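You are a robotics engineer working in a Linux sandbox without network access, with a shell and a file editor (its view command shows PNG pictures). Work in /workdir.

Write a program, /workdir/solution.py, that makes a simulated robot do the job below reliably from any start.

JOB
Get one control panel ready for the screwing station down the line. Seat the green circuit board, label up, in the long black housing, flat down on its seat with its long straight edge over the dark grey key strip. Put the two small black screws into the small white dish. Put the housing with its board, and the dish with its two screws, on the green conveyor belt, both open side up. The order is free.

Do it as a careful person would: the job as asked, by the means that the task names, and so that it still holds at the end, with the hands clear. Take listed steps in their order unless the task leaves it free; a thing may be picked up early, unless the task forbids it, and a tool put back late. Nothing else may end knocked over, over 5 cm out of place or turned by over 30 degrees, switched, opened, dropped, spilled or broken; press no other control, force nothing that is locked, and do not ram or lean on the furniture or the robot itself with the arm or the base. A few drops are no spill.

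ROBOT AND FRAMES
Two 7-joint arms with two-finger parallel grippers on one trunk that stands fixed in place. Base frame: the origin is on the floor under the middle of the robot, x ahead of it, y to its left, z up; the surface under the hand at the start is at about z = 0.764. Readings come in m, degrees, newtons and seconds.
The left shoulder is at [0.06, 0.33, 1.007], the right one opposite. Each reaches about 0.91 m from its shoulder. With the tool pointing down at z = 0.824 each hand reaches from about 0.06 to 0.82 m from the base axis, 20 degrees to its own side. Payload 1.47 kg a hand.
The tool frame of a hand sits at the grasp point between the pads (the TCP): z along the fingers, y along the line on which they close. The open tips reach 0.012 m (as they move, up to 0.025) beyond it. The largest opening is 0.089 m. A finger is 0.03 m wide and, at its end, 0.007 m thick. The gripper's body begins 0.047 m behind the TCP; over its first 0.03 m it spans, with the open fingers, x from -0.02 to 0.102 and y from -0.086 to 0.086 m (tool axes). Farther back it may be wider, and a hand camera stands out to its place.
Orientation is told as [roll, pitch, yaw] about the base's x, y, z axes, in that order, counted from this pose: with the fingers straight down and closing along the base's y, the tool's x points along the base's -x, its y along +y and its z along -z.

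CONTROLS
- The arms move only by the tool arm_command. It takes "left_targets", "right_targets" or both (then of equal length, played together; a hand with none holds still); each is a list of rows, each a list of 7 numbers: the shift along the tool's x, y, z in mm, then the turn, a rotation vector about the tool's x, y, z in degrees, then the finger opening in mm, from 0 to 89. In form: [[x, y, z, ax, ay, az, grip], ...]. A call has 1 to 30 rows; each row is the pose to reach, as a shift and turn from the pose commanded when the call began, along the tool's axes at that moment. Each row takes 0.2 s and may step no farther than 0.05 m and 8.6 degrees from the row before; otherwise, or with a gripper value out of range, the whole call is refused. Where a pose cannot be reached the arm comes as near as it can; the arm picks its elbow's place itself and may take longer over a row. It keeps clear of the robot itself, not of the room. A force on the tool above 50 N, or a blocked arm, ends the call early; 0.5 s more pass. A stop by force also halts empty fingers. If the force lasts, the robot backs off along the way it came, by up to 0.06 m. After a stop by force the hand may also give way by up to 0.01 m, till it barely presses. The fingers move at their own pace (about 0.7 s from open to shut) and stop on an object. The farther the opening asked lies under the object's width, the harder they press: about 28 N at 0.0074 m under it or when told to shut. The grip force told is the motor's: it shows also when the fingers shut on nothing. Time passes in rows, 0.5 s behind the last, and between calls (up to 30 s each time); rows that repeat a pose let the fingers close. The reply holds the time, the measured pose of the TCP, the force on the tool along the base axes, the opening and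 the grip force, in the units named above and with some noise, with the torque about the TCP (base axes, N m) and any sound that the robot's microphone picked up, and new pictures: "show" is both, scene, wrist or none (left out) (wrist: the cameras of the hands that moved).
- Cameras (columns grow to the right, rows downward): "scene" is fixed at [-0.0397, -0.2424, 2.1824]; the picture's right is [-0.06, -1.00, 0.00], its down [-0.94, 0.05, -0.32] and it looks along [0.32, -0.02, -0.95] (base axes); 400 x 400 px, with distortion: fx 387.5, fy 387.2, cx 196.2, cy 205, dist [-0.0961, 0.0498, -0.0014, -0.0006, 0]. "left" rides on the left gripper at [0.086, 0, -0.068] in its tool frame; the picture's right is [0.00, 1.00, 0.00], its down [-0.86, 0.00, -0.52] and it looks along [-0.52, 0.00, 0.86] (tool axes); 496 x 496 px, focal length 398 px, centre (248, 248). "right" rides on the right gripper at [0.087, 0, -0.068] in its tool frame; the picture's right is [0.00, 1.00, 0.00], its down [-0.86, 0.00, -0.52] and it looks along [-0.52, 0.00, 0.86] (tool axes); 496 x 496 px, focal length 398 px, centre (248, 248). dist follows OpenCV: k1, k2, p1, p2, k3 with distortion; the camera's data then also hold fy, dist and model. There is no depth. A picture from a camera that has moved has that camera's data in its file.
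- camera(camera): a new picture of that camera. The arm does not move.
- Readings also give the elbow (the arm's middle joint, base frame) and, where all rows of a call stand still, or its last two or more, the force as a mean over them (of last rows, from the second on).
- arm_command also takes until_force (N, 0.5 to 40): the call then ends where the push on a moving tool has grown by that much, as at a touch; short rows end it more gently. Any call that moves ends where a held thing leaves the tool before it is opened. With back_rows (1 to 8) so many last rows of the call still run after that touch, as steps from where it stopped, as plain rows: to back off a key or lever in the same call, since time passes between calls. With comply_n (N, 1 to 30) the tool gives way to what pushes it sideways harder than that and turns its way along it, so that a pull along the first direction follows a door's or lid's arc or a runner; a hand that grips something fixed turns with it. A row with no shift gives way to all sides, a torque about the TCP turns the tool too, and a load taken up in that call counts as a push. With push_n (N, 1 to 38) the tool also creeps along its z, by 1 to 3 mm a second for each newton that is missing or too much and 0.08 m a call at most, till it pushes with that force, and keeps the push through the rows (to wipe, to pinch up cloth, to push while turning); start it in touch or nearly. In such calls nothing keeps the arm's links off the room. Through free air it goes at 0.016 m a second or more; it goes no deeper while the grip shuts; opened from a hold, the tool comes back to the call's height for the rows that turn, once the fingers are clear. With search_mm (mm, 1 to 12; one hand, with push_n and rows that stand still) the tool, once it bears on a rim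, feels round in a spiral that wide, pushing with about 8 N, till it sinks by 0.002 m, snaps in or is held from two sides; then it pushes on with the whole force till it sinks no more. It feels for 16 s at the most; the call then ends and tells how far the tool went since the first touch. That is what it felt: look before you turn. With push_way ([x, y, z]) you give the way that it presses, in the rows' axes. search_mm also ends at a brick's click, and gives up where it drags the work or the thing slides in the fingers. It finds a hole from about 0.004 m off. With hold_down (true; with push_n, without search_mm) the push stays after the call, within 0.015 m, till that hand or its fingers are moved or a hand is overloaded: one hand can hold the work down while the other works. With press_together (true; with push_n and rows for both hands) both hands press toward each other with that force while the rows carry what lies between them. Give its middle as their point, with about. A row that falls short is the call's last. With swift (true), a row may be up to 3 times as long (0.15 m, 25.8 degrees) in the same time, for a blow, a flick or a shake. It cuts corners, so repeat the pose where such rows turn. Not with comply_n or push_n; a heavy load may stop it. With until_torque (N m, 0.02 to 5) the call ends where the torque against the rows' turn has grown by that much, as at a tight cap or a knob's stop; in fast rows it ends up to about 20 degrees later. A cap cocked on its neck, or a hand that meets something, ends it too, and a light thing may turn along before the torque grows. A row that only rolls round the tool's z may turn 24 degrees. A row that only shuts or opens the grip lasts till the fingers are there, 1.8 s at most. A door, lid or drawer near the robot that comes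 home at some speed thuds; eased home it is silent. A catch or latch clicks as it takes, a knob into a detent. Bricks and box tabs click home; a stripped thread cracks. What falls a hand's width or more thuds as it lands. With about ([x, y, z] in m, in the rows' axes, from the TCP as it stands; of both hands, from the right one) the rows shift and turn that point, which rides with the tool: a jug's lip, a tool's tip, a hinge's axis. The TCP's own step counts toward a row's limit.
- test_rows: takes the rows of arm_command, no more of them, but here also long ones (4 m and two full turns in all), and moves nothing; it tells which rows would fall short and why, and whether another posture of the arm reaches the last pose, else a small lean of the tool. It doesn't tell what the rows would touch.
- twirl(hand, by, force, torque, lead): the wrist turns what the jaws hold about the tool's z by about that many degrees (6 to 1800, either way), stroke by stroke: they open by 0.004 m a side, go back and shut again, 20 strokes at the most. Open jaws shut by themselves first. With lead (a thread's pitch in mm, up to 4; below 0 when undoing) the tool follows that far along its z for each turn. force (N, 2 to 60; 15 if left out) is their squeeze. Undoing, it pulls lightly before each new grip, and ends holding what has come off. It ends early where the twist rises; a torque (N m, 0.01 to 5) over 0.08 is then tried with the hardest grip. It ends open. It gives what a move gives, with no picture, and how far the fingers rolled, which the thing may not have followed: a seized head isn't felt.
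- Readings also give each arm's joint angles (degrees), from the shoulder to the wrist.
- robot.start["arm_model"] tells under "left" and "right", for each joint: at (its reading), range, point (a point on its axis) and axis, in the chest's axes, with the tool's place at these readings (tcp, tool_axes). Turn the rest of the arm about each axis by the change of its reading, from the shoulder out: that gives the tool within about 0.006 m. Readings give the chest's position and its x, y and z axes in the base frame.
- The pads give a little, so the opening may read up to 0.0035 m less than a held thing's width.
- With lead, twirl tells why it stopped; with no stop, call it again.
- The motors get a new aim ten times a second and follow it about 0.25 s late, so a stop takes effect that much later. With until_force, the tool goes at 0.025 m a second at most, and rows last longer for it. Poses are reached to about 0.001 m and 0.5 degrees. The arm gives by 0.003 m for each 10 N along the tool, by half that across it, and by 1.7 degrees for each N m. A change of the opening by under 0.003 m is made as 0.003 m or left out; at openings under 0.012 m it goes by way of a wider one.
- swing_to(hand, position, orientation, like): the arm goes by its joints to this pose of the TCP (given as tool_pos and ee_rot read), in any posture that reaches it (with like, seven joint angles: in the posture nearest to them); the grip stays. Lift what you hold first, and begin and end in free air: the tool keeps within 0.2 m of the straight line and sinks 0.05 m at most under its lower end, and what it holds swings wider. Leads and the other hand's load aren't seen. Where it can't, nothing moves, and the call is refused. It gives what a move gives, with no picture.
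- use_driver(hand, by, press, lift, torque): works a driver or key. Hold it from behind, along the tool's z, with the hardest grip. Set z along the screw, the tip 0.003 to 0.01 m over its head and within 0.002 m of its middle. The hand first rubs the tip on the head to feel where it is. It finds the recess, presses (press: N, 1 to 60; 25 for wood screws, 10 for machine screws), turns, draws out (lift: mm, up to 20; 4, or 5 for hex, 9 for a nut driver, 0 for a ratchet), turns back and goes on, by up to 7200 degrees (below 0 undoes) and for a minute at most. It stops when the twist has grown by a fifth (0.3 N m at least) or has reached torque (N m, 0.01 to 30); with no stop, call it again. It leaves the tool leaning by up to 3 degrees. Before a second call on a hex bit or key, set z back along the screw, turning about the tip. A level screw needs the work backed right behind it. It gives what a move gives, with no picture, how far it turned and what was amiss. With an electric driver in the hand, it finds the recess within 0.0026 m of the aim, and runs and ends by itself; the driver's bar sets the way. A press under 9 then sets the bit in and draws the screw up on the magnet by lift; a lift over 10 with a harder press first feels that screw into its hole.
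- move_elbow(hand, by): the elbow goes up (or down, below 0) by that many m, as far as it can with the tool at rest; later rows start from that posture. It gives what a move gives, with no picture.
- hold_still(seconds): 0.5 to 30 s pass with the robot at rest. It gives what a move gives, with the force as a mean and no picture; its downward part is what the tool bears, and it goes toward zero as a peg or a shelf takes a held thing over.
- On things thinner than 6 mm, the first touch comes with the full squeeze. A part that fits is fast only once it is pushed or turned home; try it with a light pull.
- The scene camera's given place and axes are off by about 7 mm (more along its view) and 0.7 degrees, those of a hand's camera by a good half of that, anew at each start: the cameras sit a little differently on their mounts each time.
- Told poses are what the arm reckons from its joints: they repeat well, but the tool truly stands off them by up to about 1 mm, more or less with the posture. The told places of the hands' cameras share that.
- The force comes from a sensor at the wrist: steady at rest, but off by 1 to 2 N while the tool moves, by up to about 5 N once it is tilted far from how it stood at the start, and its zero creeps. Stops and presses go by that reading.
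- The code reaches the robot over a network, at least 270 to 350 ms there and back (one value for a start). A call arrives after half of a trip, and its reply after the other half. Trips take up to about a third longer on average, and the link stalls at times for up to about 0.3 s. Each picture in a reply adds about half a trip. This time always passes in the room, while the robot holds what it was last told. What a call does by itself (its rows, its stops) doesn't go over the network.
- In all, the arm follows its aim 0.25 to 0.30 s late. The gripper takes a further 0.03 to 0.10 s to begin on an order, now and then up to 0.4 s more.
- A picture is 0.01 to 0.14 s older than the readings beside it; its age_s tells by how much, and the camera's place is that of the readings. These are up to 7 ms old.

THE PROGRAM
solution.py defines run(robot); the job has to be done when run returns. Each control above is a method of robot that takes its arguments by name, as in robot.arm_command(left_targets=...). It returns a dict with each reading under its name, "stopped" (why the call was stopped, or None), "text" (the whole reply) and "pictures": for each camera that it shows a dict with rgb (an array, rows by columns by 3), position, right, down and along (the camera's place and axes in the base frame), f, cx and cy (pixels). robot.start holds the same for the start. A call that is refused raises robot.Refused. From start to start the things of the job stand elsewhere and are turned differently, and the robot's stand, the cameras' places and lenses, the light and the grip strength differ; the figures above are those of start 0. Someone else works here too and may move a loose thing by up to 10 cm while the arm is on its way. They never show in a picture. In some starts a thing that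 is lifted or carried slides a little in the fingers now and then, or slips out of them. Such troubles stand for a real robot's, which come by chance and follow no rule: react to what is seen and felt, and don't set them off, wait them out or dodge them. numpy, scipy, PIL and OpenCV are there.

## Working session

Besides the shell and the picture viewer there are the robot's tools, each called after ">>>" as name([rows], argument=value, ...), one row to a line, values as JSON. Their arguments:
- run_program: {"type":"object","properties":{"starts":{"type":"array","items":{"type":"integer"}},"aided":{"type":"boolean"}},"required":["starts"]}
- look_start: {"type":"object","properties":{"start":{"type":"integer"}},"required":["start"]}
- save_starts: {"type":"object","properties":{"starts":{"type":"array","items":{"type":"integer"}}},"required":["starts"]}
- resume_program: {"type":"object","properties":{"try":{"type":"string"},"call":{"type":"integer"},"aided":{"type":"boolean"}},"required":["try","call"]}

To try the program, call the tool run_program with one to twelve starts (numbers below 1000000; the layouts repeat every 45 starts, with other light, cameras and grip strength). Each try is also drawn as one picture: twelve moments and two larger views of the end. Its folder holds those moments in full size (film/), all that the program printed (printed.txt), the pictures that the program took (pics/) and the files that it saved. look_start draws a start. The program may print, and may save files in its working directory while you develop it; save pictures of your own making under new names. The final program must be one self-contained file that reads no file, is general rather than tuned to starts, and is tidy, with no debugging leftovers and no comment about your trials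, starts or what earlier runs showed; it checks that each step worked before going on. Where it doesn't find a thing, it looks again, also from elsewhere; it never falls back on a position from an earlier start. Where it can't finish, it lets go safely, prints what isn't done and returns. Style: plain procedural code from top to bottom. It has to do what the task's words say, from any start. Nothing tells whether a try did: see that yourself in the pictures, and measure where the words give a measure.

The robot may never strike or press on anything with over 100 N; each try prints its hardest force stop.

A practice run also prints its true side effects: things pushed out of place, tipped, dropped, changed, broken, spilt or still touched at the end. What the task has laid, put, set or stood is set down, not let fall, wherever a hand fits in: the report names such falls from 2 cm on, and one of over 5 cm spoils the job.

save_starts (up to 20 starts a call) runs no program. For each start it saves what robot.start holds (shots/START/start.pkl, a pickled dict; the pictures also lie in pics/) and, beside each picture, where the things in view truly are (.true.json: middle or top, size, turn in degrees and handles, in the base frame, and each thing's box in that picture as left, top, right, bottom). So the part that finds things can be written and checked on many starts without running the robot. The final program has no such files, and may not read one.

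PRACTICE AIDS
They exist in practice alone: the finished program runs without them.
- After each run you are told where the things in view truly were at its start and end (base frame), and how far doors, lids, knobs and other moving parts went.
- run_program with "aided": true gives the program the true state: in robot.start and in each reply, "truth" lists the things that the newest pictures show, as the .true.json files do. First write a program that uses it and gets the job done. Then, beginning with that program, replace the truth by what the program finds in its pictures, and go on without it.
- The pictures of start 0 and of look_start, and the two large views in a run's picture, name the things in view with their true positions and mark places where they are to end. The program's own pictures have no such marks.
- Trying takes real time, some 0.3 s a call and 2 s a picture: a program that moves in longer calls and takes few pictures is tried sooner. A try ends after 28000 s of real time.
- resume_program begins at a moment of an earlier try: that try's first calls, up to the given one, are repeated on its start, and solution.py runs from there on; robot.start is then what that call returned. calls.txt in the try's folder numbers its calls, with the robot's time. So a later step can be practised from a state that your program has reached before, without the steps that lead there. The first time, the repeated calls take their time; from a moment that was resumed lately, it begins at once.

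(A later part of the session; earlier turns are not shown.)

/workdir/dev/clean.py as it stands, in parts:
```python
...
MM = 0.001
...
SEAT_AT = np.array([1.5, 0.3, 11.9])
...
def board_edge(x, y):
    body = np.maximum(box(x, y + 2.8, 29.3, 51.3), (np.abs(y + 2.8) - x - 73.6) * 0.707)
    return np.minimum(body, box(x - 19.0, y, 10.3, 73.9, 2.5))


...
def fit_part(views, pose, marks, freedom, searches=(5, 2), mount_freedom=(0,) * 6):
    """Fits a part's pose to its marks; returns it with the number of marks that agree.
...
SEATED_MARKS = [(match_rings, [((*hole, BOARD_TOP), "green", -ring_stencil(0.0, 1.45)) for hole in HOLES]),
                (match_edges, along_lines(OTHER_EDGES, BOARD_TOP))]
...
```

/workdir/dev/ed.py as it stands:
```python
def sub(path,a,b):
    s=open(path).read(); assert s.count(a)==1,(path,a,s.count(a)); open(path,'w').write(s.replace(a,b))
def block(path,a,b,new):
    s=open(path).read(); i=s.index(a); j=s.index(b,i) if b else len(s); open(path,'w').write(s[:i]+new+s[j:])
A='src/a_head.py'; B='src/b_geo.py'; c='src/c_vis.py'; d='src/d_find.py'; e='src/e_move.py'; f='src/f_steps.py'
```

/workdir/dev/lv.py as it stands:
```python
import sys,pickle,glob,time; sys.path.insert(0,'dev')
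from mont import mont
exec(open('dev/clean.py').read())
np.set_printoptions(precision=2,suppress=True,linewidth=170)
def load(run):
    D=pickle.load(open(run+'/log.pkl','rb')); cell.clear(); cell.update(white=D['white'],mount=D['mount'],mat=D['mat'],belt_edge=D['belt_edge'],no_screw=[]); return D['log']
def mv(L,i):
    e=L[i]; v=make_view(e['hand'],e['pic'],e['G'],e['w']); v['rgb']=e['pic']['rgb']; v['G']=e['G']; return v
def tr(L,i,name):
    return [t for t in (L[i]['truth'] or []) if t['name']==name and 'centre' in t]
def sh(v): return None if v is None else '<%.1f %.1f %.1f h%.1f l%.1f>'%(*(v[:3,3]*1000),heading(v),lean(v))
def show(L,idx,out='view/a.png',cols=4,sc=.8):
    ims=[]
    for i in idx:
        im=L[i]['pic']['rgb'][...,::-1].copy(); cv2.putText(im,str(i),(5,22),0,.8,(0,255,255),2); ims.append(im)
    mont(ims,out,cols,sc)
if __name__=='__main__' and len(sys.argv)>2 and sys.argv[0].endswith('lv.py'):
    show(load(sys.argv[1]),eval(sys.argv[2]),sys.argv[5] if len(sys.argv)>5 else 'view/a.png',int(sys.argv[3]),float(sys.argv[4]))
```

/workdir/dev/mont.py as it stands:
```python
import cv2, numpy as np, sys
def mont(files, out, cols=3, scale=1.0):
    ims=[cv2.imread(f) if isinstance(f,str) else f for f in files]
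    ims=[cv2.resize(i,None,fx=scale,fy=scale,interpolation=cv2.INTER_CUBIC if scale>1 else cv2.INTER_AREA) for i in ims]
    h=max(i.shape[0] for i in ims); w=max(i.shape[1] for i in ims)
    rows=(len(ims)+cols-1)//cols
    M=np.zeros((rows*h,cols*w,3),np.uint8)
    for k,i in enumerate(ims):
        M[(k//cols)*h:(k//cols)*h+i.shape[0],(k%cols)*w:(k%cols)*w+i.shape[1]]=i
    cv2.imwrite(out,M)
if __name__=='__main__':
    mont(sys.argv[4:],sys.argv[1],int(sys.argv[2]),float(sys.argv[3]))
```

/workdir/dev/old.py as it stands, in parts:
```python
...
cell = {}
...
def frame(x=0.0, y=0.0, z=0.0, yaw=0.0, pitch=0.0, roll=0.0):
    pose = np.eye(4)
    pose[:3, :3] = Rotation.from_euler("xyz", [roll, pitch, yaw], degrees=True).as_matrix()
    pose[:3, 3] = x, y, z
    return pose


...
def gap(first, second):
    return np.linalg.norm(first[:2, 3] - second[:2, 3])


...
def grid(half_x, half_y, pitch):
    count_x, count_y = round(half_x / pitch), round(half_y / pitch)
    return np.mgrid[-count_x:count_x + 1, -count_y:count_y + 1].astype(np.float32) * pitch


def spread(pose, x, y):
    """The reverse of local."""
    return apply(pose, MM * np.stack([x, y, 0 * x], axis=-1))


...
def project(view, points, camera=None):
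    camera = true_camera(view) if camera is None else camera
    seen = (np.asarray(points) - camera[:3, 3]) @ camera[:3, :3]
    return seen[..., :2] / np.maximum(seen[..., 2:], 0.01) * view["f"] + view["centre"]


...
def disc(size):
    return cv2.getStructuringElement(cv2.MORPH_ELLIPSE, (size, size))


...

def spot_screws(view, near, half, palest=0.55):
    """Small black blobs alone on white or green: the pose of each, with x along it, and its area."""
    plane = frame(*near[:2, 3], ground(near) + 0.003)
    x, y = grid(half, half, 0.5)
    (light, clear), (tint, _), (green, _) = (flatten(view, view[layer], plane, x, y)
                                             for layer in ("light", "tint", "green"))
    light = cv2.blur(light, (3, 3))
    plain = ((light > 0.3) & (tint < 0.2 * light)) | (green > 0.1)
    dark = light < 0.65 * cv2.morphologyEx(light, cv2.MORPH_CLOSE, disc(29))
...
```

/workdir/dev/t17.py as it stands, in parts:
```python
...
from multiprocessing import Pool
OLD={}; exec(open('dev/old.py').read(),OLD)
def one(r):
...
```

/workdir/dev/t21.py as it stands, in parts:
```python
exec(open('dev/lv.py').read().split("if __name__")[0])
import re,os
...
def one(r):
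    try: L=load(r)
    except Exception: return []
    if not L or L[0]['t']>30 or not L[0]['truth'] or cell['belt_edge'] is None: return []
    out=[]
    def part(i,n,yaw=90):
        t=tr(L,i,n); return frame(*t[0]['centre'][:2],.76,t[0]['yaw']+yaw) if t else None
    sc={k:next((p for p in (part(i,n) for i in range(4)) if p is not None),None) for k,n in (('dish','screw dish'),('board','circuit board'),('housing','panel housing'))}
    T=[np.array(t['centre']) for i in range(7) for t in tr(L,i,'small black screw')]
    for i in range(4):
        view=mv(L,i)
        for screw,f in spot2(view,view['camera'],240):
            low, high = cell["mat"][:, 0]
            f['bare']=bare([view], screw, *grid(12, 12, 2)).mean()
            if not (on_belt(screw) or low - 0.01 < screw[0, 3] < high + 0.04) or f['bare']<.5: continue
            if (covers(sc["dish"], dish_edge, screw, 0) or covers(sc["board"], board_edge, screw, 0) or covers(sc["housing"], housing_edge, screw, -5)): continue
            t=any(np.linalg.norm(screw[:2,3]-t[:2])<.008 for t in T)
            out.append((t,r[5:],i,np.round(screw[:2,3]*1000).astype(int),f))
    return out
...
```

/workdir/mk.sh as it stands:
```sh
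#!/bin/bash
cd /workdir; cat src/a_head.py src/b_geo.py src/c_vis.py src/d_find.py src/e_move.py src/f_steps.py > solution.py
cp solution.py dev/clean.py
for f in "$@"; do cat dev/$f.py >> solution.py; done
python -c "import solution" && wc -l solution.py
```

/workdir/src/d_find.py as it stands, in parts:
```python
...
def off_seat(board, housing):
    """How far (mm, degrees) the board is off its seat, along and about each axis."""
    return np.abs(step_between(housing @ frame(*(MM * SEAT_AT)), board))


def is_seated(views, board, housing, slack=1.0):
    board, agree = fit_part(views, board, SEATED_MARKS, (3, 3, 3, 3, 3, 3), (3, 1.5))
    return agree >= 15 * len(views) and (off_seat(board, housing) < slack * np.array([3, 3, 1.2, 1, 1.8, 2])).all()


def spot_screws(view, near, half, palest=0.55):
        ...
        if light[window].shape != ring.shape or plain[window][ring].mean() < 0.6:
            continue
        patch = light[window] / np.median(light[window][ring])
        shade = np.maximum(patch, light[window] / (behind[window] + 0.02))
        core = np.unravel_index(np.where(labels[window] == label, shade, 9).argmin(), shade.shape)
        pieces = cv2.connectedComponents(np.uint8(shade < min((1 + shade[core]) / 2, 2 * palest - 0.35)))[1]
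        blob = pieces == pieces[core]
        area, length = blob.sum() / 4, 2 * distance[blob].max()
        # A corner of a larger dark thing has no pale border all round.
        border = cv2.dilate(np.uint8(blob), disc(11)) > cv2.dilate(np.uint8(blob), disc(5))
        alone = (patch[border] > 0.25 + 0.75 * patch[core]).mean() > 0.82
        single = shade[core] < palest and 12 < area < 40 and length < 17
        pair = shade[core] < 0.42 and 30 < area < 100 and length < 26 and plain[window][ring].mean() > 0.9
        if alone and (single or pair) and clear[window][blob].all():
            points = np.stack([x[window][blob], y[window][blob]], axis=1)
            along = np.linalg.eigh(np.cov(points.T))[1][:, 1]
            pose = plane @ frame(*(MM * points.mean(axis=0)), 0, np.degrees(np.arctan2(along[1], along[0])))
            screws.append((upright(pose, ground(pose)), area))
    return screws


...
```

```bash
cd /workdir && cat > /tmp/e11.py <<'E'
exec(open('dev/ed.py').read())
sub(d,'''        # A corner of a larger dark thing has no pale border all round.
        border = cv2.dilate(np.uint8(blob), disc(11)) > cv2.dilate(np.uint8(blob), disc(5))
        alone = (patch[border] > 0.25 + 0.75 * patch[core]).mean() > 0.82
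        single''','''        single''')
sub(d,'''        if alone and (single or pair) and clear[window][blob].all():
''','''        # A corner of a larger dark thing has no pale border all round.
        border = patch[cv2.dilate(np.uint8(blob), disc(11)) > cv2.dilate(np.uint8(blob), disc(5))]
        if (single or pair) and (border > 0.25 + 0.75 * patch[core]).mean() > 0.82 and clear[window][blob].all():
''')
E
python /tmp/e11.py && ./mk.sh dbg && cat > dev/t23.py <<'E'
exec(open('dev/lv.py').read().split("if __name__")[0])
import re,os
from multiprocessing import Pool
OLD={}; exec(open('dev/old.py').read(),OLD)
def one(r):
    try: L=load(r)
    except Exception: return []
    if not L or cell['belt_edge'] is None: return []
    OLD['cell'].update(cell); out=[]
    for i,e in enumerate(L[:70]):
        for t in tr(L,i,'small black screw'):
            S=frame(*t['centre'])
            if t['centre'][2]>.769 or any(gap(frame(*q['centre']),S)<.04 for q in tr(L,i,'screw dish')): continue
            v=mv(L,i); p=project(v,S[:3,3])
            if not ((p>20).all() and (p<476).all() and v['clear'][int(p[1]),int(p[0])]): continue
            a=any(gap(s,S)<.008 for s,_ in OLD['spot_screws'](v,S,40)); b=any(gap(s,S)<.008 for s,_ in spot_screws(v,S,40))
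            out.append((a,b,r,i,S))
    return out
with Pool(os.cpu_count()) as p: R=sum(p.map(one,sorted(glob.glob(sys.argv[1]))),[])
print(Counter((r[0],r[1]) for r in R))
ims=[]
for a,b,r,i,S in R:
    if not b and len(ims)<60:
        L=load(r); v=mv(L,i); x,y=grid(25,25,0.4)
        pix=project(v,spread(S,-x,-y)).astype(np.float32)
        im=cv2.remap(v['rgb'],pix,None,cv2.INTER_LINEAR)[...,::-1].copy(); cv2.putText(im,'%s %d %s'%(r[5:].replace('start',''),i,'OLD' if a else ''),(3,12),0,.4,(0,255,255),1); ims.append(im)
mont(ims,'view/a.png',10,1.0)
E
python dev/t23.py 'runs/0[012]*'
```

```text
1280 solution.py
Counter({(True, True): 1089, (False, False): 70, (False, True): 14, (True, False): 3})
```

View /workdir/view/a.png

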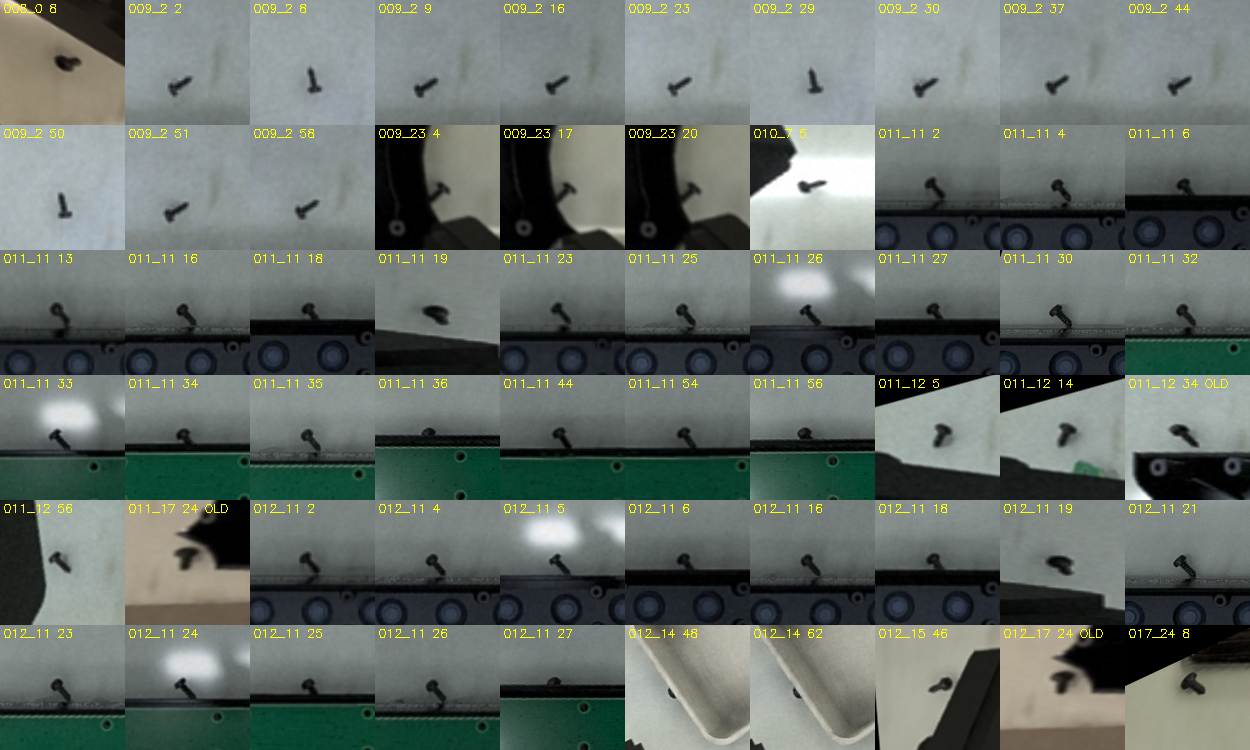

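```bash
cd /workdir && cat > dev/t24.py <<'E'
import re,glob,numpy as np
np.set_printoptions(precision=1,suppress=True,linewidth=170)
C=np.array([(29,74),(29,-74),(9,74),(9,-74),(-29,45),(-29,-50)])
A=[]
for f in sorted(glob.glob('runs/0[12]*/trace.txt')):
    for l in open(f):
        m=re.search(r'SEAT \[(.*)\] (\d+) (\w+)',l)
        if m:
            s=np.array(m[1].split(),float); h=s[2]-11.9+np.radians(s[3])*C[:,1]-np.radians(s[4])*C[:,0]
            A.append((f[5:-10],s,int(m[2]),m[3],h.max(),h.min()))
print(len(A))
for kind,sel in (('single',lambda a:a[2]<50),('multi',lambda a:a[2]>=50)):
    B=[a for a in A if sel(a) and a[3]=='True']
    print(kind,len(B),'hi',np.percentile([a[4] for a in B],[0,5,50,95,100]),'lo',np.percentile([a[5] for a in B],[0,5,50,95,100]))
for a in A:
    if a[3]!='True' or a[4]>1.5: print(a[0],a[1],a[2],a[3],'%.1f %.1f'%a[4:])
E
python dev/t24.py
```

```text
267
single 38 hi [0.2 0.3 0.8 1.3 1.5] lo [-0.4 -0.3  0.   0.6  1.2]
multi 192 hi [-0.3 -0.1  0.3  0.8  1.3] lo [-2.9 -1.1 -0.5 -0.   0.3]
010_start5 [-22.   47.9  26.7   9.3  -7.5  23.4] 148 False 30.6 2.9
011_start12 [ 30.5 144.1  11.9 -16.6  21.7  69.2] 76 False 25.5 -32.4
011_start15 [-9.6 -2.7 17.7 -1.8  6.6 -0.9] 151 False 10.7 0.1
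011_start17 [ -4.9  21.6  23.6   9.6 -11.4  11.3] 139 False 29.9 -2.4
012_start13 [ 2.2 42.5 24.8  8.3  6.4 -4.7] 151 False 22.7 -1.1
012_start14 [ 12.4  45.2  24.3   7.    7.  -21. ] 150 False 21.4 -0.2
012_start15 [-15.6  -4.3  16.4  -0.5   7.8  -9.3] 152 False 8.9 -0.2
012_start17 [ -4.3  22.7  24.2   9.8 -11.6  10.1] 136 False 30.8 -2.1
012_start18 [  7.8  56.7  25.   10.2  10.1 -17.9] 143 False 26.2 -5.1
017_start21 [ 2.  -0.2 12.8 -2.8 -1.7  0. ] 153 False 5.4 -2.4
017_start21 [ 2.  -0.3 13.  -2.8 -1.8  0.1] 153 False 5.6 -2.2
017_start21 [ 1.9 -0.2 12.8 -2.5 -1.4 -0. ] 152 False 4.8 -2.1
017_start21 [ 1.1  0.  13.4 -2.4  0.2 -0.7] 153 False 4.6 -1.6
017_start21 [ 1.   0.  13.3 -2.4  0.1 -0.7] 150 False 4.4 -1.7
017_start21 [-0.3  0.5 14.1 -2.7  0.8 -1.9] 149 False 5.6 -1.6
017_start21 [-0.5  0.5 13.7 -2.4  1.  -1.9] 153 False 4.8 -1.9
017_start21 [-0.4  0.5 13.8 -2.3  1.3 -1.9] 151 False 4.7 -1.7
017_start21 [-0.4  0.5 14.6 -3.4  0.7 -1.9] 153 False 7.0 -2.0
017_start21 [-0.5  0.5 13.9 -2.3  1.2 -1.9] 149 False 4.7 -1.6
017_start21 [-0.3  0.5 14.1 -2.3  1.2 -1.9] 152 False 4.9 -1.3
017_start21 [-0.3  0.5 14.  -2.4  1.  -1.9] 151 False 5.1 -1.5
017_start21 [-0.5  0.5 13.8 -2.3  1.  -1.9] 149 False 4.7 -1.6
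017_start21 [-0.3  0.4 15.2 -3.4  0.5 -1.9] 150 False 7.6 -1.4
017_start21 [-0.5  0.5 13.9 -2.1  1.4 -1.9] 151 False 4.5 -1.5
018_start21 [ 2.  -0.2 12.9 -2.7 -1.6  0. ] 153 False 5.2 -2.2
018_start21 [ 2.  -0.2 12.9 -2.5 -1.8  0.1] 152 False 5.1 -1.9
018_start21 [ 2.  -0.2 12.8 -2.  -1.7  0. ] 151 False 4.4 -1.5
021_start21 [ 2.  -0.3 13.1 -2.9 -1.6  0.1] 153 False 5.7 -2.3
021_start21 [ 2.  -0.2 12.8 -2.4 -2.   0. ] 149 False 4.9 -2.0
021_start21 [ 2.1 -0.2 12.7 -1.9 -2.3  0.1] 153 False 4.5 -1.8
021_start21 [ 2.5 -0.3 12.8 -1.2  0.   0.5] 150 False 2.3 -0.7
022_start21 [ 2.  -0.3 13.1 -2.8 -1.5  0.1] 153 False 5.5 -2.2
022_start21 [ 2.  -0.3 12.7 -2.  -1.7 -0. ] 152 False 4.2 -1.7
022_start21 [-0.4  0.4 14.  -2.2  0.9 -2. ] 149 False 4.9 -1.2
022_start21 [ 0.6  1.5 14.  -0.4  3.  -1.9] 144 False 3.9 0.1
023_start36 [ 1.   0.3 11.2 -0.6  2.  -0.3] 124 False 0.8 -2.4
023_start36 [ 1.1  0.3 11.2 -0.5  2.4 -0.3] 129 False 1.0 -2.5
```

```bash
cd /workdir && cat > /tmp/e12.py <<'E'
exec(open('dev/ed.py').read())
block(d,'def is_seated','def spot_screws','''def is_seated(views, board, housing, slack=1.0):
    """Whether the board lies in its place, with no corner standing up from the seat."""
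    board, agree = fit_part(views, board, SEATED_MARKS, (3, 3, 3, 3, 3, 3), (3, 1.5))
    x, y = grid(30, 75, 2.5)
    highest = spread(np.linalg.inv(housing) @ board, x, y)[board_edge(x, y) < 1][:, 2].max() / MM - SEAT_AT[2]
    in_place = (off_seat(board, housing) < slack * np.array([3, 3, 2, 2, 4, 2])).all()
    return agree >= 15 * len(views) and in_place and highest < 1.8 * slack


''')
E
python /tmp/e12.py && ./mk.sh dbg
```

```text
1284 solution.py
```

>>> run_program(starts=[34,22,26,37,38,39], aided=true)

```text
start 34: the program ran to its end; ended at 280 s after 137 calls; force stops 0; side effects: none; picture: runs/024_start34/film.png
truly, at the start (base frame, m): circuit board middle [0.462, 0.064, 0.765], turned -178.0 degrees; board seat top [0.421, -0.248, 0.772], turned -90.0 degrees; screw dish top [0.56, -0.297, 0.762], turned 15.0 degrees; small black screw middle [0.573, -0.059, 0.762], turned 5.0 degrees; panel housing middle [0.419, -0.249, 0.775], turned -90.0 degrees; conveyor belt middle [0.285, -0.786, 0.728], turned -90.0 degrees; screw dish middle [0.56, -0.297, 0.769], turned 15.0 degrees; silicone key strip middle [0.44, -0.249, 0.767], turned -90.0 degrees; broad dust brush middle [0.661, -0.04, 0.768], turned 92.0 degrees; screwdriver bit middle [0.466, -0.478, 0.771], turned to -0.0 degrees (shut 0.0, open 360.0); torque ring middle [0.499, -0.478, 0.771], turned to -0.0 degrees (shut -90.0, open 90.0); screwdriver trigger middle [0.558, -0.48, 0.795], turned to -0.0 degrees (shut 0.0, open 9.0); electric screwdriver middle [0.593, -0.478, 0.771], turned -90.0 degrees; direction switch middle [0.665, -0.484, 0.791], slid to 0.005 (shut -0.005, open 0.005); screwdriver cord middle [0.774, -0.194, 0.757]; tester power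 switch middle [0.801, 0.107, 0.808], turned to -12.0 degrees (shut -12.0, open 12.0)
truly, at the end (base frame, m): circuit board middle [0.282, -0.714, 0.781], turned -90.0 degrees; board seat top [0.282, -0.714, 0.776], turned -90.0 degrees; screw dish top [0.41, -0.643, 0.766], turned -90.0 degrees; small black screw middle [0.413, -0.628, 0.77], turned 174.0 degrees; panel housing middle [0.28, -0.715, 0.779], turned -90.0 degrees; conveyor belt middle [0.285, -0.786, 0.728], turned -90.0 degrees; screw dish middle [0.41, -0.643, 0.773], turned -90.0 degrees; screwdriver bit middle [0.466, -0.478, 0.771], turned to -0.0 degrees (shut 0.0, open 360.0); torque ring middle [0.499, -0.478, 0.771], turned to -0.0 degrees (shut -90.0, open 90.0); lot card middle [0.416, 0.3, 0.761], turned -90.0 degrees; silicone key strip middle [0.301, -0.715, 0.771], turned -90.0 degrees; screwdriver trigger middle [0.558, -0.48, 0.795], turned to -0.0 degrees (shut 0.0, open 9.0); silicone key strip middle [0.543, 0.333, 0.768], turned -3.0 degrees; silicone key strip middle [0.539, 0.311, 0.768], turned -3.0 degrees; electric screwdriver middle [0.593, -0.478, 0.771], turned -90.0 degrees; key strip tray middle [0.54, 0.3, 0.771], turned -92.0 degrees
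truly, parts that move: screwdriver bit turns from 0 (shut) to 360 (open) degrees: -0 at the start, -0 to -0 on the way, -0 at the end; torque ring turns from -90 (shut) to 90 (open) degrees: -0 at the start, -0 to -0 on the way, -0 at the end; screwdriver trigger turns from 0 (shut) to 9 (open) degrees: -0 at the start, -0 to -0 on the way, -0 at the end; direction switch slides from -5 (shut) to 5 (open) mm: 5 at the start, 5 to 5 on the way, 5 at the end; tester power switch turns from -12 (shut) to 12 (open) degrees: -12 at the start, -12 to -12 on the way, -12 at the end; tester lid turns from 0 (shut) to 100 (open) degrees: -0 at the start, -0 to -0 on the way, -0 at the end; screwdriver speed dial turns from -45 (shut) to 45 (open) degrees: 45 at the start, 45 to 45 on the way, 45 at the end; supply power switch turns from -12 (shut) to 12 (open) degrees: 12 at the start, 12 to 12 on the way, 12 at the end
The panel and its screws are on the belt.
t 279.5 pics 32

start 22: the program ran to its end; ended at 267 s after 138 calls; force stops 0; side effects: none; picture: runs/024_start22/film.png
truly, at the start (base frame, m): circuit board middle [0.541, -0.046, 0.765], turned -95.0 degrees; board seat top [0.421, -0.248, 0.772], turned -90.0 degrees; small black screw middle [0.504, -0.302, 0.762], turned -167.0 degrees; screw dish top [0.632, -0.253, 0.762], turned -105.0 degrees; small black screw middle [0.447, -0.057, 0.765], turned -105.0 degrees; panel housing middle [0.419, -0.249, 0.775], turned -90.0 degrees; conveyor belt middle [0.285, -0.786, 0.728], turned -90.0 degrees; screw dish middle [0.632, -0.253, 0.769], turned -105.0 degrees; screwdriver bit middle [0.466, -0.478, 0.771], turned to -0.0 degrees (shut 0.0, open 360.0); screwdriver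 trigger middle [0.558, -0.48, 0.795], turned to -0.0 degrees (shut 0.0, open 9.0); torque ring middle [0.499, -0.478, 0.771], turned to -0.0 degrees (shut -90.0, open 90.0); electric screwdriver middle [0.593, -0.478, 0.771], turned -90.0 degrees; silicone key strip middle [0.44, -0.249, 0.767], turned -90.0 degrees; broad dust brush middle [0.661, -0.04, 0.768], turned 92.0 degrees; direction switch middle [0.665, -0.485, 0.791], slid to 0.005 (shut -0.005, open 0.005); silicone key strip middle [0.537, 0.267, 0.768], turned -2.0 degrees
truly, at the end (base frame, m): circuit board middle [0.28, -0.717, 0.781], turned -89.0 degrees; board seat top [0.282, -0.717, 0.776], turned -90.0 degrees; screw dish top [0.409, -0.646, 0.766], turned -90.0 degrees; small black screw middle [0.409, -0.63, 0.77], turned 24.0 degrees; panel housing middle [0.28, -0.718, 0.779], turned -90.0 degrees; conveyor belt middle [0.285, -0.786, 0.728], turned -90.0 degrees; screw dish middle [0.409, -0.646, 0.773], turned -90.0 degrees; screwdriver bit middle [0.466, -0.478, 0.771], turned to -0.0 degrees (shut 0.0, open 360.0); torque ring middle [0.499, -0.478, 0.771], turned to -0.0 degrees (shut -90.0, open 90.0); lot card middle [0.416, 0.3, 0.761], turned -90.0 degrees; screwdriver trigger middle [0.558, -0.48, 0.795], turned to -0.0 degrees (shut 0.0, open 9.0); silicone key strip middle [0.301, -0.718, 0.771], turned -90.0 degrees; silicone key strip middle [0.543, 0.333, 0.768], turned -3.0 degrees; silicone key strip middle [0.539, 0.311, 0.768], turned -3.0 degrees; electric screwdriver middle [0.593, -0.478, 0.771], turned -90.0 degrees; key strip tray middle [0.54, 0.3, 0.771], turned -92.0 degrees
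truly, parts that move: screwdriver bit turns from 0 (shut) to 360 (open) degrees: -0 at the start, -0 to -0 on the way, -0 at the end; screwdriver trigger turns from 0 (shut) to 9 (open) degrees: -0 at the start, -0 to -0 on the way, -0 at the end; torque ring turns from -90 (shut) to 90 (open) degrees: -0 at the start, -0 to -0 on the way, -0 at the end; direction switch slides from -5 (shut) to 5 (open) mm: 5 at the start, 5 to 5 on the way, 5 at the end; tester power switch turns from -12 (shut) to 12 (open) degrees: -12 at the start, -12 to -12 on the way, -12 at the end; test button slides from 0 (shut) to 4 (open) mm: -0 at the start, -0 to -0 on the way, -0 at the end; screwdriver speed dial turns from -45 (shut) to 45 (open) degrees: 45 at the start, 45 to 45 on the way, 45 at the end; supply power switch turns from -12 (shut) to 12 (open) degrees: 12 at the start, 12 to 12 on the way, 12 at the end
The panel and its screws are on the belt.
t 266.5 pics 32

start 26: the program ran to its end; ended at 270 s after 136 calls; force stops 0; side effects: none; picture: runs/024_start26/film.png
truly, at the start (base frame, m): circuit board middle [0.531, 0.103, 0.765], turned -137.0 degrees; board seat top [0.421, -0.248, 0.772], turned -90.0 degrees; small black screw middle [0.625, -0.216, 0.762], turned -177.0 degrees; screw dish top [0.579, -0.348, 0.762], turned 132.0 degrees; small black screw middle [0.539, -0.072, 0.765], turned -93.0 degrees; panel housing middle [0.419, -0.249, 0.775], turned -90.0 degrees; conveyor belt middle [0.285, -0.786, 0.728], turned -90.0 degrees; screw dish middle [0.579, -0.348, 0.769], turned 132.0 degrees; silicone key strip middle [0.44, -0.249, 0.767], turned -90.0 degrees; broad dust brush middle [0.661, -0.04, 0.768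], turned 92.0 degrees; screwdriver bit middle [0.466, -0.478, 0.771], turned to -0.0 degrees (shut 0.0, open 360.0); torque ring middle [0.499, -0.478, 0.771], turned to -0.0 degrees (shut -90.0, open 90.0); screwdriver trigger middle [0.558, -0.48, 0.795], turned to -0.0 degrees (shut 0.0, open 9.0); electric screwdriver middle [0.593, -0.478, 0.771], turned -90.0 degrees; silicone key strip middle [0.537, 0.267, 0.768], turned -2.0 degrees; screwdriver cord middle [0.774, -0.194, 0.757]
truly, at the end (base frame, m): circuit board middle [0.284, -0.713, 0.781], turned -90.0 degrees; board seat top [0.285, -0.714, 0.776], turned -90.0 degrees; small black screw middle [0.412, -0.662, 0.77], turned -11.0 degrees; screw dish top [0.412, -0.646, 0.766], turned 90.0 degrees; small black screw middle [0.41, -0.633, 0.773], turned 156.0 degrees; panel housing middle [0.283, -0.715, 0.779], turned -90.0 degrees; conveyor belt middle [0.285, -0.786, 0.728], turned -90.0 degrees; screw dish middle [0.412, -0.646, 0.773], turned 90.0 degrees; screwdriver bit middle [0.466, -0.478, 0.771], turned to -0.0 degrees (shut 0.0, open 360.0); torque ring middle [0.499, -0.478, 0.771], turned to -0.0 degrees (shut -90.0, open 90.0); lot card middle [0.416, 0.3, 0.761], turned -90.0 degrees; silicone key strip middle [0.304, -0.715, 0.771], turned -90.0 degrees; screwdriver trigger middle [0.558, -0.48, 0.795], turned to -0.0 degrees (shut 0.0, open 9.0); silicone key strip middle [0.543, 0.333, 0.768], turned -3.0 degrees; silicone key strip middle [0.539, 0.311, 0.768], turned -3.0 degrees; electric screwdriver middle [0.593, -0.478, 0.771], turned -90.0 degrees
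truly, parts that move: screwdriver bit turns from 0 (shut) to 360 (open) degrees: -0 at the start, -0 to -0 on the way, -0 at the end; torque ring turns from -90 (shut) to 90 (open) degrees: -0 at the start, -0 to -0 on the way, -0 at the end; screwdriver trigger turns from 0 (shut) to 9 (open) degrees: -0 at the start, -0 to -0 on the way, -0 at the end; direction switch slides from -5 (shut) to 5 (open) mm: 5 at the start, 5 to 5 on the way, 5 at the end; tester power switch turns from -12 (shut) to 12 (open) degrees: -12 at the start, -12 to -12 on the way, -12 at the end; screwdriver speed dial turns from -45 (shut) to 45 (open) degrees: 45 at the start, 45 to 45 on the way, 45 at the end; supply power switch turns from -12 (shut) to 12 (open) degrees: 12 at the start, 12 to 12 on the way, 12 at the end; test button slides from 0 (shut) to 4 (open) mm: -0 at the start, -0 to -0 on the way, -0 at the end
The panel and its screws are on the belt.
t 270.1 pics 32

start 37: the program ran to its end; ended at 328 s after 161 calls; force stops 0; side effects: none; picture: runs/024_start37/film.png
truly, at the start (base frame, m): circuit board middle [0.513, 0.194, 0.765], turned -7.0 degrees; board seat top [0.371, -0.248, 0.772], turned -90.0 degrees; small black screw middle [0.445, -0.322, 0.762], turned -163.0 degrees; screw dish top [0.578, -0.285, 0.762], turned -170.0 degrees; small black screw middle [0.472, -0.138, 0.762], turned 150.0 degrees; panel housing middle [0.369, -0.249, 0.775], turned -90.0 degrees; conveyor belt middle [0.235, -0.786, 0.728], turned -90.0 degrees; screw dish middle [0.578, -0.285, 0.769], turned -170.0 degrees; broad dust brush middle [0.611, -0.04, 0.768], turned 92.0 degrees; silicone key strip middle [0.39, -0.249, 0.767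], turned -90.0 degrees; screwdriver bit middle [0.416, -0.478, 0.771], turned to -0.0 degrees (shut 0.0, open 360.0); screwdriver trigger middle [0.508, -0.48, 0.795], turned to -0.0 degrees (shut 0.0, open 9.0); torque ring middle [0.449, -0.478, 0.771], turned to -0.0 degrees (shut -90.0, open 90.0); tester power switch middle [0.751, 0.107, 0.808], turned to -12.0 degrees (shut -12.0, open 12.0); silicone key strip middle [0.487, 0.267, 0.768], turned -2.0 degrees; electric screwdriver middle [0.543, -0.478, 0.771], turned -90.0 degrees
truly, at the end (base frame, m): circuit board middle [0.23, -0.713, 0.781], turned -90.0 degrees; board seat top [0.231, -0.714, 0.776], turned -90.0 degrees; small black screw middle [0.361, -0.624, 0.77], turned 21.0 degrees; screw dish top [0.36, -0.641, 0.766], turned 90.0 degrees; small black screw middle [0.36, -0.654, 0.77], turned 159.0 degrees; panel housing middle [0.229, -0.715, 0.779], turned -90.0 degrees; conveyor belt middle [0.235, -0.786, 0.728], turned -90.0 degrees; screw dish middle [0.36, -0.641, 0.773], turned 90.0 degrees; screwdriver bit middle [0.416, -0.478, 0.771], turned to -0.0 degrees (shut 0.0, open 360.0); torque ring middle [0.449, -0.478, 0.771], turned to -0.0 degrees (shut -90.0, open 90.0); screwdriver trigger middle [0.508, -0.48, 0.795], turned to -0.0 degrees (shut 0.0, open 9.0); lot card middle [0.366, 0.3, 0.761], turned -90.0 degrees; silicone key strip middle [0.493, 0.333, 0.768], turned -3.0 degrees; silicone key strip middle [0.489, 0.311, 0.768], turned -3.0 degrees; electric screwdriver middle [0.543, -0.478, 0.771], turned -90.0 degrees; key strip tray middle [0.49, 0.3, 0.771], turned -92.0 degrees
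truly, parts that move: screwdriver bit turns from 0 (shut) to 360 (open) degrees: -0 at the start, -0 to -0 on the way, -0 at the end; screwdriver trigger turns from 0 (shut) to 9 (open) degrees: -0 at the start, -0 to -0 on the way, -0 at the end; torque ring turns from -90 (shut) to 90 (open) degrees: -0 at the start, -0 to -0 on the way, -0 at the end; tester power switch turns from -12 (shut) to 12 (open) degrees: -12 at the start, -12 to -12 on the way, -12 at the end; direction switch slides from -5 (shut) to 5 (open) mm: 5 at the start, 5 to 5 on the way, 5 at the end; test button slides from 0 (shut) to 4 (open) mm: -0 at the start, -0 to -0 on the way, -0 at the end; tester lid turns from 0 (shut) to 100 (open) degrees: -0 at the start, -0 to -0 on the way, -0 at the end; screwdriver speed dial turns from -45 (shut) to 45 (open) degrees: 45 at the start, 45 to 45 on the way, 45 at the end
The panel and its screws are on the belt.
t 327.7 pics 37

start 38: the program ran to its end; ended at 270 s after 137 calls; force stops 0; side effects: none; picture: runs/024_start38/film.png
truly, at the start (base frame, m): circuit board middle [0.486, -0.046, 0.765], turned -159.0 degrees; board seat top [0.421, -0.248, 0.772], turned -90.0 degrees; small black screw middle [0.677, -0.276, 0.765], turned 164.0 degrees; screw dish top [0.619, -0.215, 0.762], turned -100.0 degrees; small black screw middle [0.48, -0.175, 0.762], turned 113.0 degrees; panel housing middle [0.419, -0.249, 0.775], turned -90.0 degrees; conveyor belt middle [0.285, -0.786, 0.728], turned -90.0 degrees; screw dish middle [0.619, -0.215, 0.769], turned -100.0 degrees; screwdriver bit middle [0.466, -0.478, 0.771], turned to -0.0 degrees (shut 0.0, open 360.0); broad dust brush middle [0.661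, -0.04, 0.768], turned 92.0 degrees; torque ring middle [0.499, -0.478, 0.771], turned to -0.0 degrees (shut -90.0, open 90.0); screwdriver trigger middle [0.558, -0.48, 0.795], turned to -0.0 degrees (shut 0.0, open 9.0); silicone key strip middle [0.44, -0.249, 0.767], turned -90.0 degrees; silicone key strip middle [0.537, 0.267, 0.768], turned -2.0 degrees; electric screwdriver middle [0.593, -0.478, 0.771], turned -90.0 degrees; silicone key strip middle [0.543, 0.289, 0.768], turned -1.0 degrees
truly, at the end (base frame, m): circuit board middle [0.285, -0.713, 0.781], turned -90.0 degrees; board seat top [0.285, -0.714, 0.776], turned -90.0 degrees; small black screw middle [0.412, -0.628, 0.773], turned -158.0 degrees; screw dish top [0.413, -0.644, 0.766], turned -89.0 degrees; small black screw middle [0.414, -0.657, 0.77], turned 157.0 degrees; panel housing middle [0.283, -0.715, 0.779], turned -90.0 degrees; conveyor belt middle [0.285, -0.786, 0.728], turned -90.0 degrees; screw dish middle [0.413, -0.644, 0.773], turned -89.0 degrees; screwdriver bit middle [0.466, -0.478, 0.771], turned to -0.0 degrees (shut 0.0, open 360.0); torque ring middle [0.499, -0.478, 0.771], turned to -0.0 degrees (shut -90.0, open 90.0); lot card middle [0.416, 0.3, 0.761], turned -90.0 degrees; silicone key strip middle [0.304, -0.714, 0.771], turned -89.0 degrees; screwdriver trigger middle [0.558, -0.48, 0.795], turned to -0.0 degrees (shut 0.0, open 9.0); silicone key strip middle [0.543, 0.333, 0.768], turned -3.0 degrees; silicone key strip middle [0.539, 0.311, 0.768], turned -3.0 degrees; electric screwdriver middle [0.593, -0.478, 0.771], turned -90.0 degrees
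truly, parts that move: screwdriver bit turns from 0 (shut) to 360 (open) degrees: -0 at the start, -0 to -0 on the way, -0 at the end; torque ring turns from -90 (shut) to 90 (open) degrees: -0 at the start, -0 to -0 on the way, -0 at the end; screwdriver trigger turns from 0 (shut) to 9 (open) degrees: -0 at the start, -0 to -0 on the way, -0 at the end; tester power switch turns from -12 (shut) to 12 (open) degrees: -12 at the start, -12 to -12 on the way, -12 at the end; direction switch slides from -5 (shut) to 5 (open) mm: 5 at the start, 5 to 5 on the way, 5 at the end; screwdriver speed dial turns from -45 (shut) to 45 (open) degrees: 45 at the start, 45 to 45 on the way, 45 at the end; supply power switch turns from -12 (shut) to 12 (open) degrees: 12 at the start, 12 to 12 on the way, 12 at the end
The panel and its screws are on the belt.
t 269.8 pics 32

start 39: the program ran to its end; ended at 336 s after 166 calls; force stops 0; side effects: none; picture: runs/024_start39/film.png
truly, at the start (base frame, m): circuit board middle [0.432, 0.09, 0.765], turned 56.0 degrees; board seat top [0.371, -0.298, 0.772], turned -90.0 degrees; small black screw middle [0.569, -0.043, 0.762], turned -63.0 degrees; screw dish top [0.597, -0.398, 0.762], turned 33.0 degrees; small black screw middle [0.497, -0.094, 0.762], turned -21.0 degrees; panel housing middle [0.369, -0.299, 0.775], turned -90.0 degrees; conveyor belt middle [0.235, -0.836, 0.728], turned -90.0 degrees; screw dish middle [0.597, -0.398, 0.769], turned 33.0 degrees; screwdriver bit middle [0.416, -0.528, 0.771], turned to -0.0 degrees (shut 0.0, open 360.0); screwdriver trigger middle [0.508, -0.53, 0.795], turned to -0.0 degrees (shut 0.0, open 9.0); torque ring middle [0.449, -0.528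, 0.771], turned to -0.0 degrees (shut -90.0, open 90.0); broad dust brush middle [0.611, -0.09, 0.768], turned 92.0 degrees; electric screwdriver middle [0.543, -0.528, 0.771], turned -90.0 degrees; direction switch middle [0.615, -0.535, 0.791], slid to 0.005 (shut -0.005, open 0.005); silicone key strip middle [0.487, 0.217, 0.768], turned -2.0 degrees; silicone key strip middle [0.39, -0.299, 0.767], turned -90.0 degrees
truly, at the end (base frame, m): circuit board middle [0.228, -0.765, 0.781], turned -90.0 degrees; board seat top [0.228, -0.765, 0.776], turned -90.0 degrees; small black screw middle [0.355, -0.673, 0.77], turned 24.0 degrees; screw dish top [0.355, -0.694, 0.766], turned 90.0 degrees; small black screw middle [0.356, -0.709, 0.77], turned -5.0 degrees; panel housing middle [0.226, -0.766, 0.779], turned -90.0 degrees; conveyor belt middle [0.235, -0.836, 0.728], turned -90.0 degrees; screw dish middle [0.355, -0.694, 0.773], turned 90.0 degrees; screwdriver bit middle [0.416, -0.528, 0.771], turned to -0.0 degrees (shut 0.0, open 360.0); torque ring middle [0.449, -0.528, 0.771], turned to -0.0 degrees (shut -90.0, open 90.0); screwdriver trigger middle [0.508, -0.53, 0.795], turned to -0.0 degrees (shut 0.0, open 9.0); electric screwdriver middle [0.543, -0.528, 0.771], turned -90.0 degrees; lot card middle [0.366, 0.25, 0.761], turned -90.0 degrees; silicone key strip middle [0.493, 0.283, 0.768], turned -3.0 degrees; silicone key strip middle [0.489, 0.261, 0.768], turned -3.0 degrees; key strip tray middle [0.49, 0.25, 0.771], turned -92.0 degrees
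truly, parts that move: screwdriver bit turns from 0 (shut) to 360 (open) degrees: -0 at the start, -0 to -0 on the way, -0 at the end; screwdriver trigger turns from 0 (shut) to 9 (open) degrees: -0 at the start, -0 to -0 on the way, -0 at the end; torque ring turns from -90 (shut) to 90 (open) degrees: -0 at the start, -0 to -0 on the way, -0 at the end; direction switch slides from -5 (shut) to 5 (open) mm: 5 at the start, 5 to 5 on the way, 5 at the end; tester power switch turns from -12 (shut) to 12 (open) degrees: -12 at the start, -12 to -12 on the way, -12 at the end; test button slides from 0 (shut) to 4 (open) mm: -0 at the start, -0 to -0 on the way, -0 at the end; tester lid turns from 0 (shut) to 100 (open) degrees: -0 at the start, -0 to -0 on the way, -0 at the end; screwdriver speed dial turns from -45 (shut) to 45 (open) degrees: 45 at the start, 45 to 45 on the way, 45 at the end
Setback: the fingers did not get down beside the screw
The panel and its screws are on the belt.
t 335.9 pics 42
```

```bash
cd /workdir && grep -n -A22 '>> pick_screw' runs/024_start39/trace.txt | cut -c1-170 | head -70; cat > dev/endpics.py <<'E'
exec(open('dev/lv.py').read().split("if __name__")[0])
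import os,json
ims=[]
for r in sorted(glob.glob(sys.argv[1])):
    P=sorted(glob.glob(r+'/pics/*.png'))
    for p in (P[-4],P[-3]):
        im=cv2.imread(p); cv2.putText(im,r[5:],(5,22),0,.8,(0,255,255),2); ims.append(im)
mont(ims,'view/a.png',int(sys.argv[2]),float(sys.argv[3]))
E
ls runs/024_start39 runs/024_start39/pics | tail -15; python dev/endpics.py 'runs/024*' 4 0.7
```

```text
124: 137.5 >> pick_screw right <498.4 -91.9 760.0 h76.6 l0.0> <498.4 -91.9 784.7 h76.6 l0.0> <598.1 -397.6 759.5 h-57.1 l0.0>
125- 139.6    grip right 18 18.5 0.1
126- 144.1    PIC 19 right <497.9 -91.0 835.0 h76.7 l0.1> w18.5 [ 28  16   1 120  -1  44 -48]
127- 144.1    spot_screws -> [[<498.0 -91.2 760.0 h79.7 l0.0> 31.2]]
128- 148.5    touch stopped in row 11 (right hand): the force on the tool change [ 0.2 -0.2  0.8]
129- 148.5    lower right <498.0 -91.2 784.7 h76.6 l0.0> 0.005 -> 0.9
130- 149.5 >> take right screw <498.4 -91.9 760.0 h76.6 l0.0> 0 1.8 12
131- 151.2    grip right 0 5.6 26.7
132- 151.2 >> carry right <498.0 -91.2 826.7 h76.6 l0.0>
133- 152.4 >> put_screw_in_dish {..}
134- 152.4 >> carry right <564.5 -419.3 826.2 h32.9 l0.0>
135- 157.2    PIC 20 right <564.8 -419.3 825.5 h33.3 l0.2> w5.6 [  3  19 -14 118   7  44 -48]
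136- 157.2    fit_part -> [<597.7 -397.0 759.7 h-57.0 l0.1> 23]
137- 157.2 >> carry right <585.2 -405.1 811.9 h33.0 l0.1>
138- 161.4    touch stopped in row 8 (right hand): the force on the tool changed [0.4 0.2 0.2]
139- 163.0    touch stopped in row 4 (right hand): the force on the tool changed [0.3 0.3 0. ]
140- 163.0    lower right <585.2 -405.1 786.9 h33.0 l0.1> 0.004 -> 2.07
141- 164.1 >> release right 13
142- 165.6    grip right 13 12.9 0.1
143- 167.2 >> inspect_dish {..}
144- 170.6    grip right 89 88.8 0.0
145- 173.6    PIC 21 right <560.2 -392.9 927.2 h-7.0 l31.2> w88.8 [ -2  -5  -5 144  -2  10   2]
146- 173.6    spot_dish -> <597.9 -397.7 760.0 h-57.0 l0.0>
--
153: 177.4 >> pick_screw right <568.9 -41.8 760.0 h140.7 l0.0> <565.2 -43.2 784.7 h20.7 l0.0> <597.8 -397.7 759.6 h-57.1 l0.0>
154- 179.5    grip right 18 17.6 0.1
155- 184.0    PIC 23 right <564.5 -43.1 835.3 h20.7 l0.1> w17.6 [ 29  29   1 100  -1  51   9]
156- 184.0    spot_screws -> [[<568.5 -41.6 760.0 h148.8 l0.0> 30.8]]
157- 187.5    touch stopped in row 6 (right hand): the force on the tool changed [-0.2  0.1  0.9]
158- 188.8    touch stopped in row 2 (right hand): the force on the tool changed [ 0.  -0.3  0.2]
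159- 188.8    lower right <564.8 -43.1 784.7 h20.7 l0.0> 0.005 -> 13.6
160- 188.8 !! pick_screw Setback('the fingers did not get down beside the screw')
161- 188.8 !! fill_dish Setback('the fingers did not get down beside the screw')
162- 192.7    grip right 89 88.5 0.1
163- 195.1 >> survey 1
164- 200.6    PIC 24 right <541.6 80.5 1037.5 h-0.2 l30.9> w88.5 [ 56  15 -10  96 -25  50  60]
165- 203.7    PIC 25 right <541.2 -140.4 1037.1 h-0.0 l31.0> w88.5 [ 28 -11  -3 128 -23  37  40]
166- 207.1    PIC 26 right <541.1 -360.0 1037.3 h-0.1 l31.0> w88.5 [-25 -21  20 137  17  33 -17]
167- 212.2    PIC 27 right <293.4 -709.5 1038.3 h0.2 l29.9> w88.5 [-40 -17 -28 128  23  58 -78]
168- 212.2    spot_board -> <222.0 -768.0 760.0 h0.0 l0.0>
169- 212.2    spot_housing -> <226.0 -766.0 764.0 h0.0 l0.0>
170- 212.2 >> inspect_panel {..} <226.0 -766.0 764.0 h0.0 l0.0>
171- 217.7    PIC 28 right <212.8 -732.0 926.6 h-69.0 l30.5> w88.5 [-36 -23 -38 155 -41  17  30]
172- 221.1    PIC 29 right <214.0 -774.3 930.7 h-144.4 l11.1> w88.5 [-53   1 -14 123 -13  54  85]
173- 226.8    PIC 30 right <239.8 -764.3 931.2 h5.6 l11.0> w88.5 [-55   1 -17 123  14  54 -85]
174- 226.8    spot_board -> <227.5 -765.7 775.9 h0.0 l0.0>
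175- 226.8    fit_part -> [<228.5 -764.2 775.7 h0.6 l1.1> 191]
--
203: 241.0 >> pick_screw right <569.1 -42.1 760.0 h141.9 l0.0> <565.2 -42.9 784.7 h11.9 l0.0> <597.9 -397.5 759.6 h-57.0 l0.0>
204- 243.1    grip right 18 17.9 0.0
205- 247.6    PIC 33 right <564.7 -43.2 834.7 h11.8 l0.1> w17.9 [ 28  29   1 100  -1  51  18]
206- 247.6    spot_screws -> [[<568.6 -41.7 760.0 h148.3 l0.0> 32.8]]
207- 252.1    touch stopped in row 11 (right hand): the force on the tool change [-0.4 -0.3  0.8]
208- 252.1    lower right <564.7 -42.6 784.7 h11.9 l0.0> 0.005 -> 0.8
209- 253.2 >> take right screw <569.1 -42.1 760.0 h141.9 l0.0> 0 1.8 12
210- 254.8    grip right 0 5.3 26.3
211- 254.8 >> carry right <564.7 -42.6 826.7 h11.9 l0.0>
212- 256.3 >> put_screw_in_dish {..}
213- 256.3 >> carry right <589.5 -402.9 826.3 h33.0 l0.0>
214- 261.2    PIC 34 right <591.1 -403.4 827.3 h33.2 l0.2> w5.3 [ -5  22  -3 112   2  46 -42]
215- 261.2    fit_part -> [<598.0 -397.3 760.0 h-56.9 l0.0> 21]
216- 261.2 >> carry right <610.6 -389.1 812.2 h33.1 l0.0>
217- 265.5    touch stopped in row 10 (right hand): the force on the tool change [-0.2  0.2 -0.1]
218- 267.2    touch stopped in row 4 (right hand): the force on the tool changed [-0.5 -0.2  0.4]
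219- 267.2    lower right <610.6 -389.1 787.2 h33.1 l0.0> 0.004 -> 1.9
220- 268.3 >> release right 13
221- 269.8    grip right 13 12.9 0.0
222- 271.5 >> inspect_dish {..}
223- 275.0    grip right 89 88.8 0.0
224- 278.1    PIC 35 right <559.8 -392.6 926.9 h-7.4 l31.0> w88.8 [ -2  -5  -6 144  -2  11   2]
158_right.png
170_right.json
170_right.png
172_right.json
172_right.png
176_right.json
176_right.png
192_right.json
192_right.png
194_right.json
194_right.png
196_right.json
196_right.png
199_right.json
199_right.png
```

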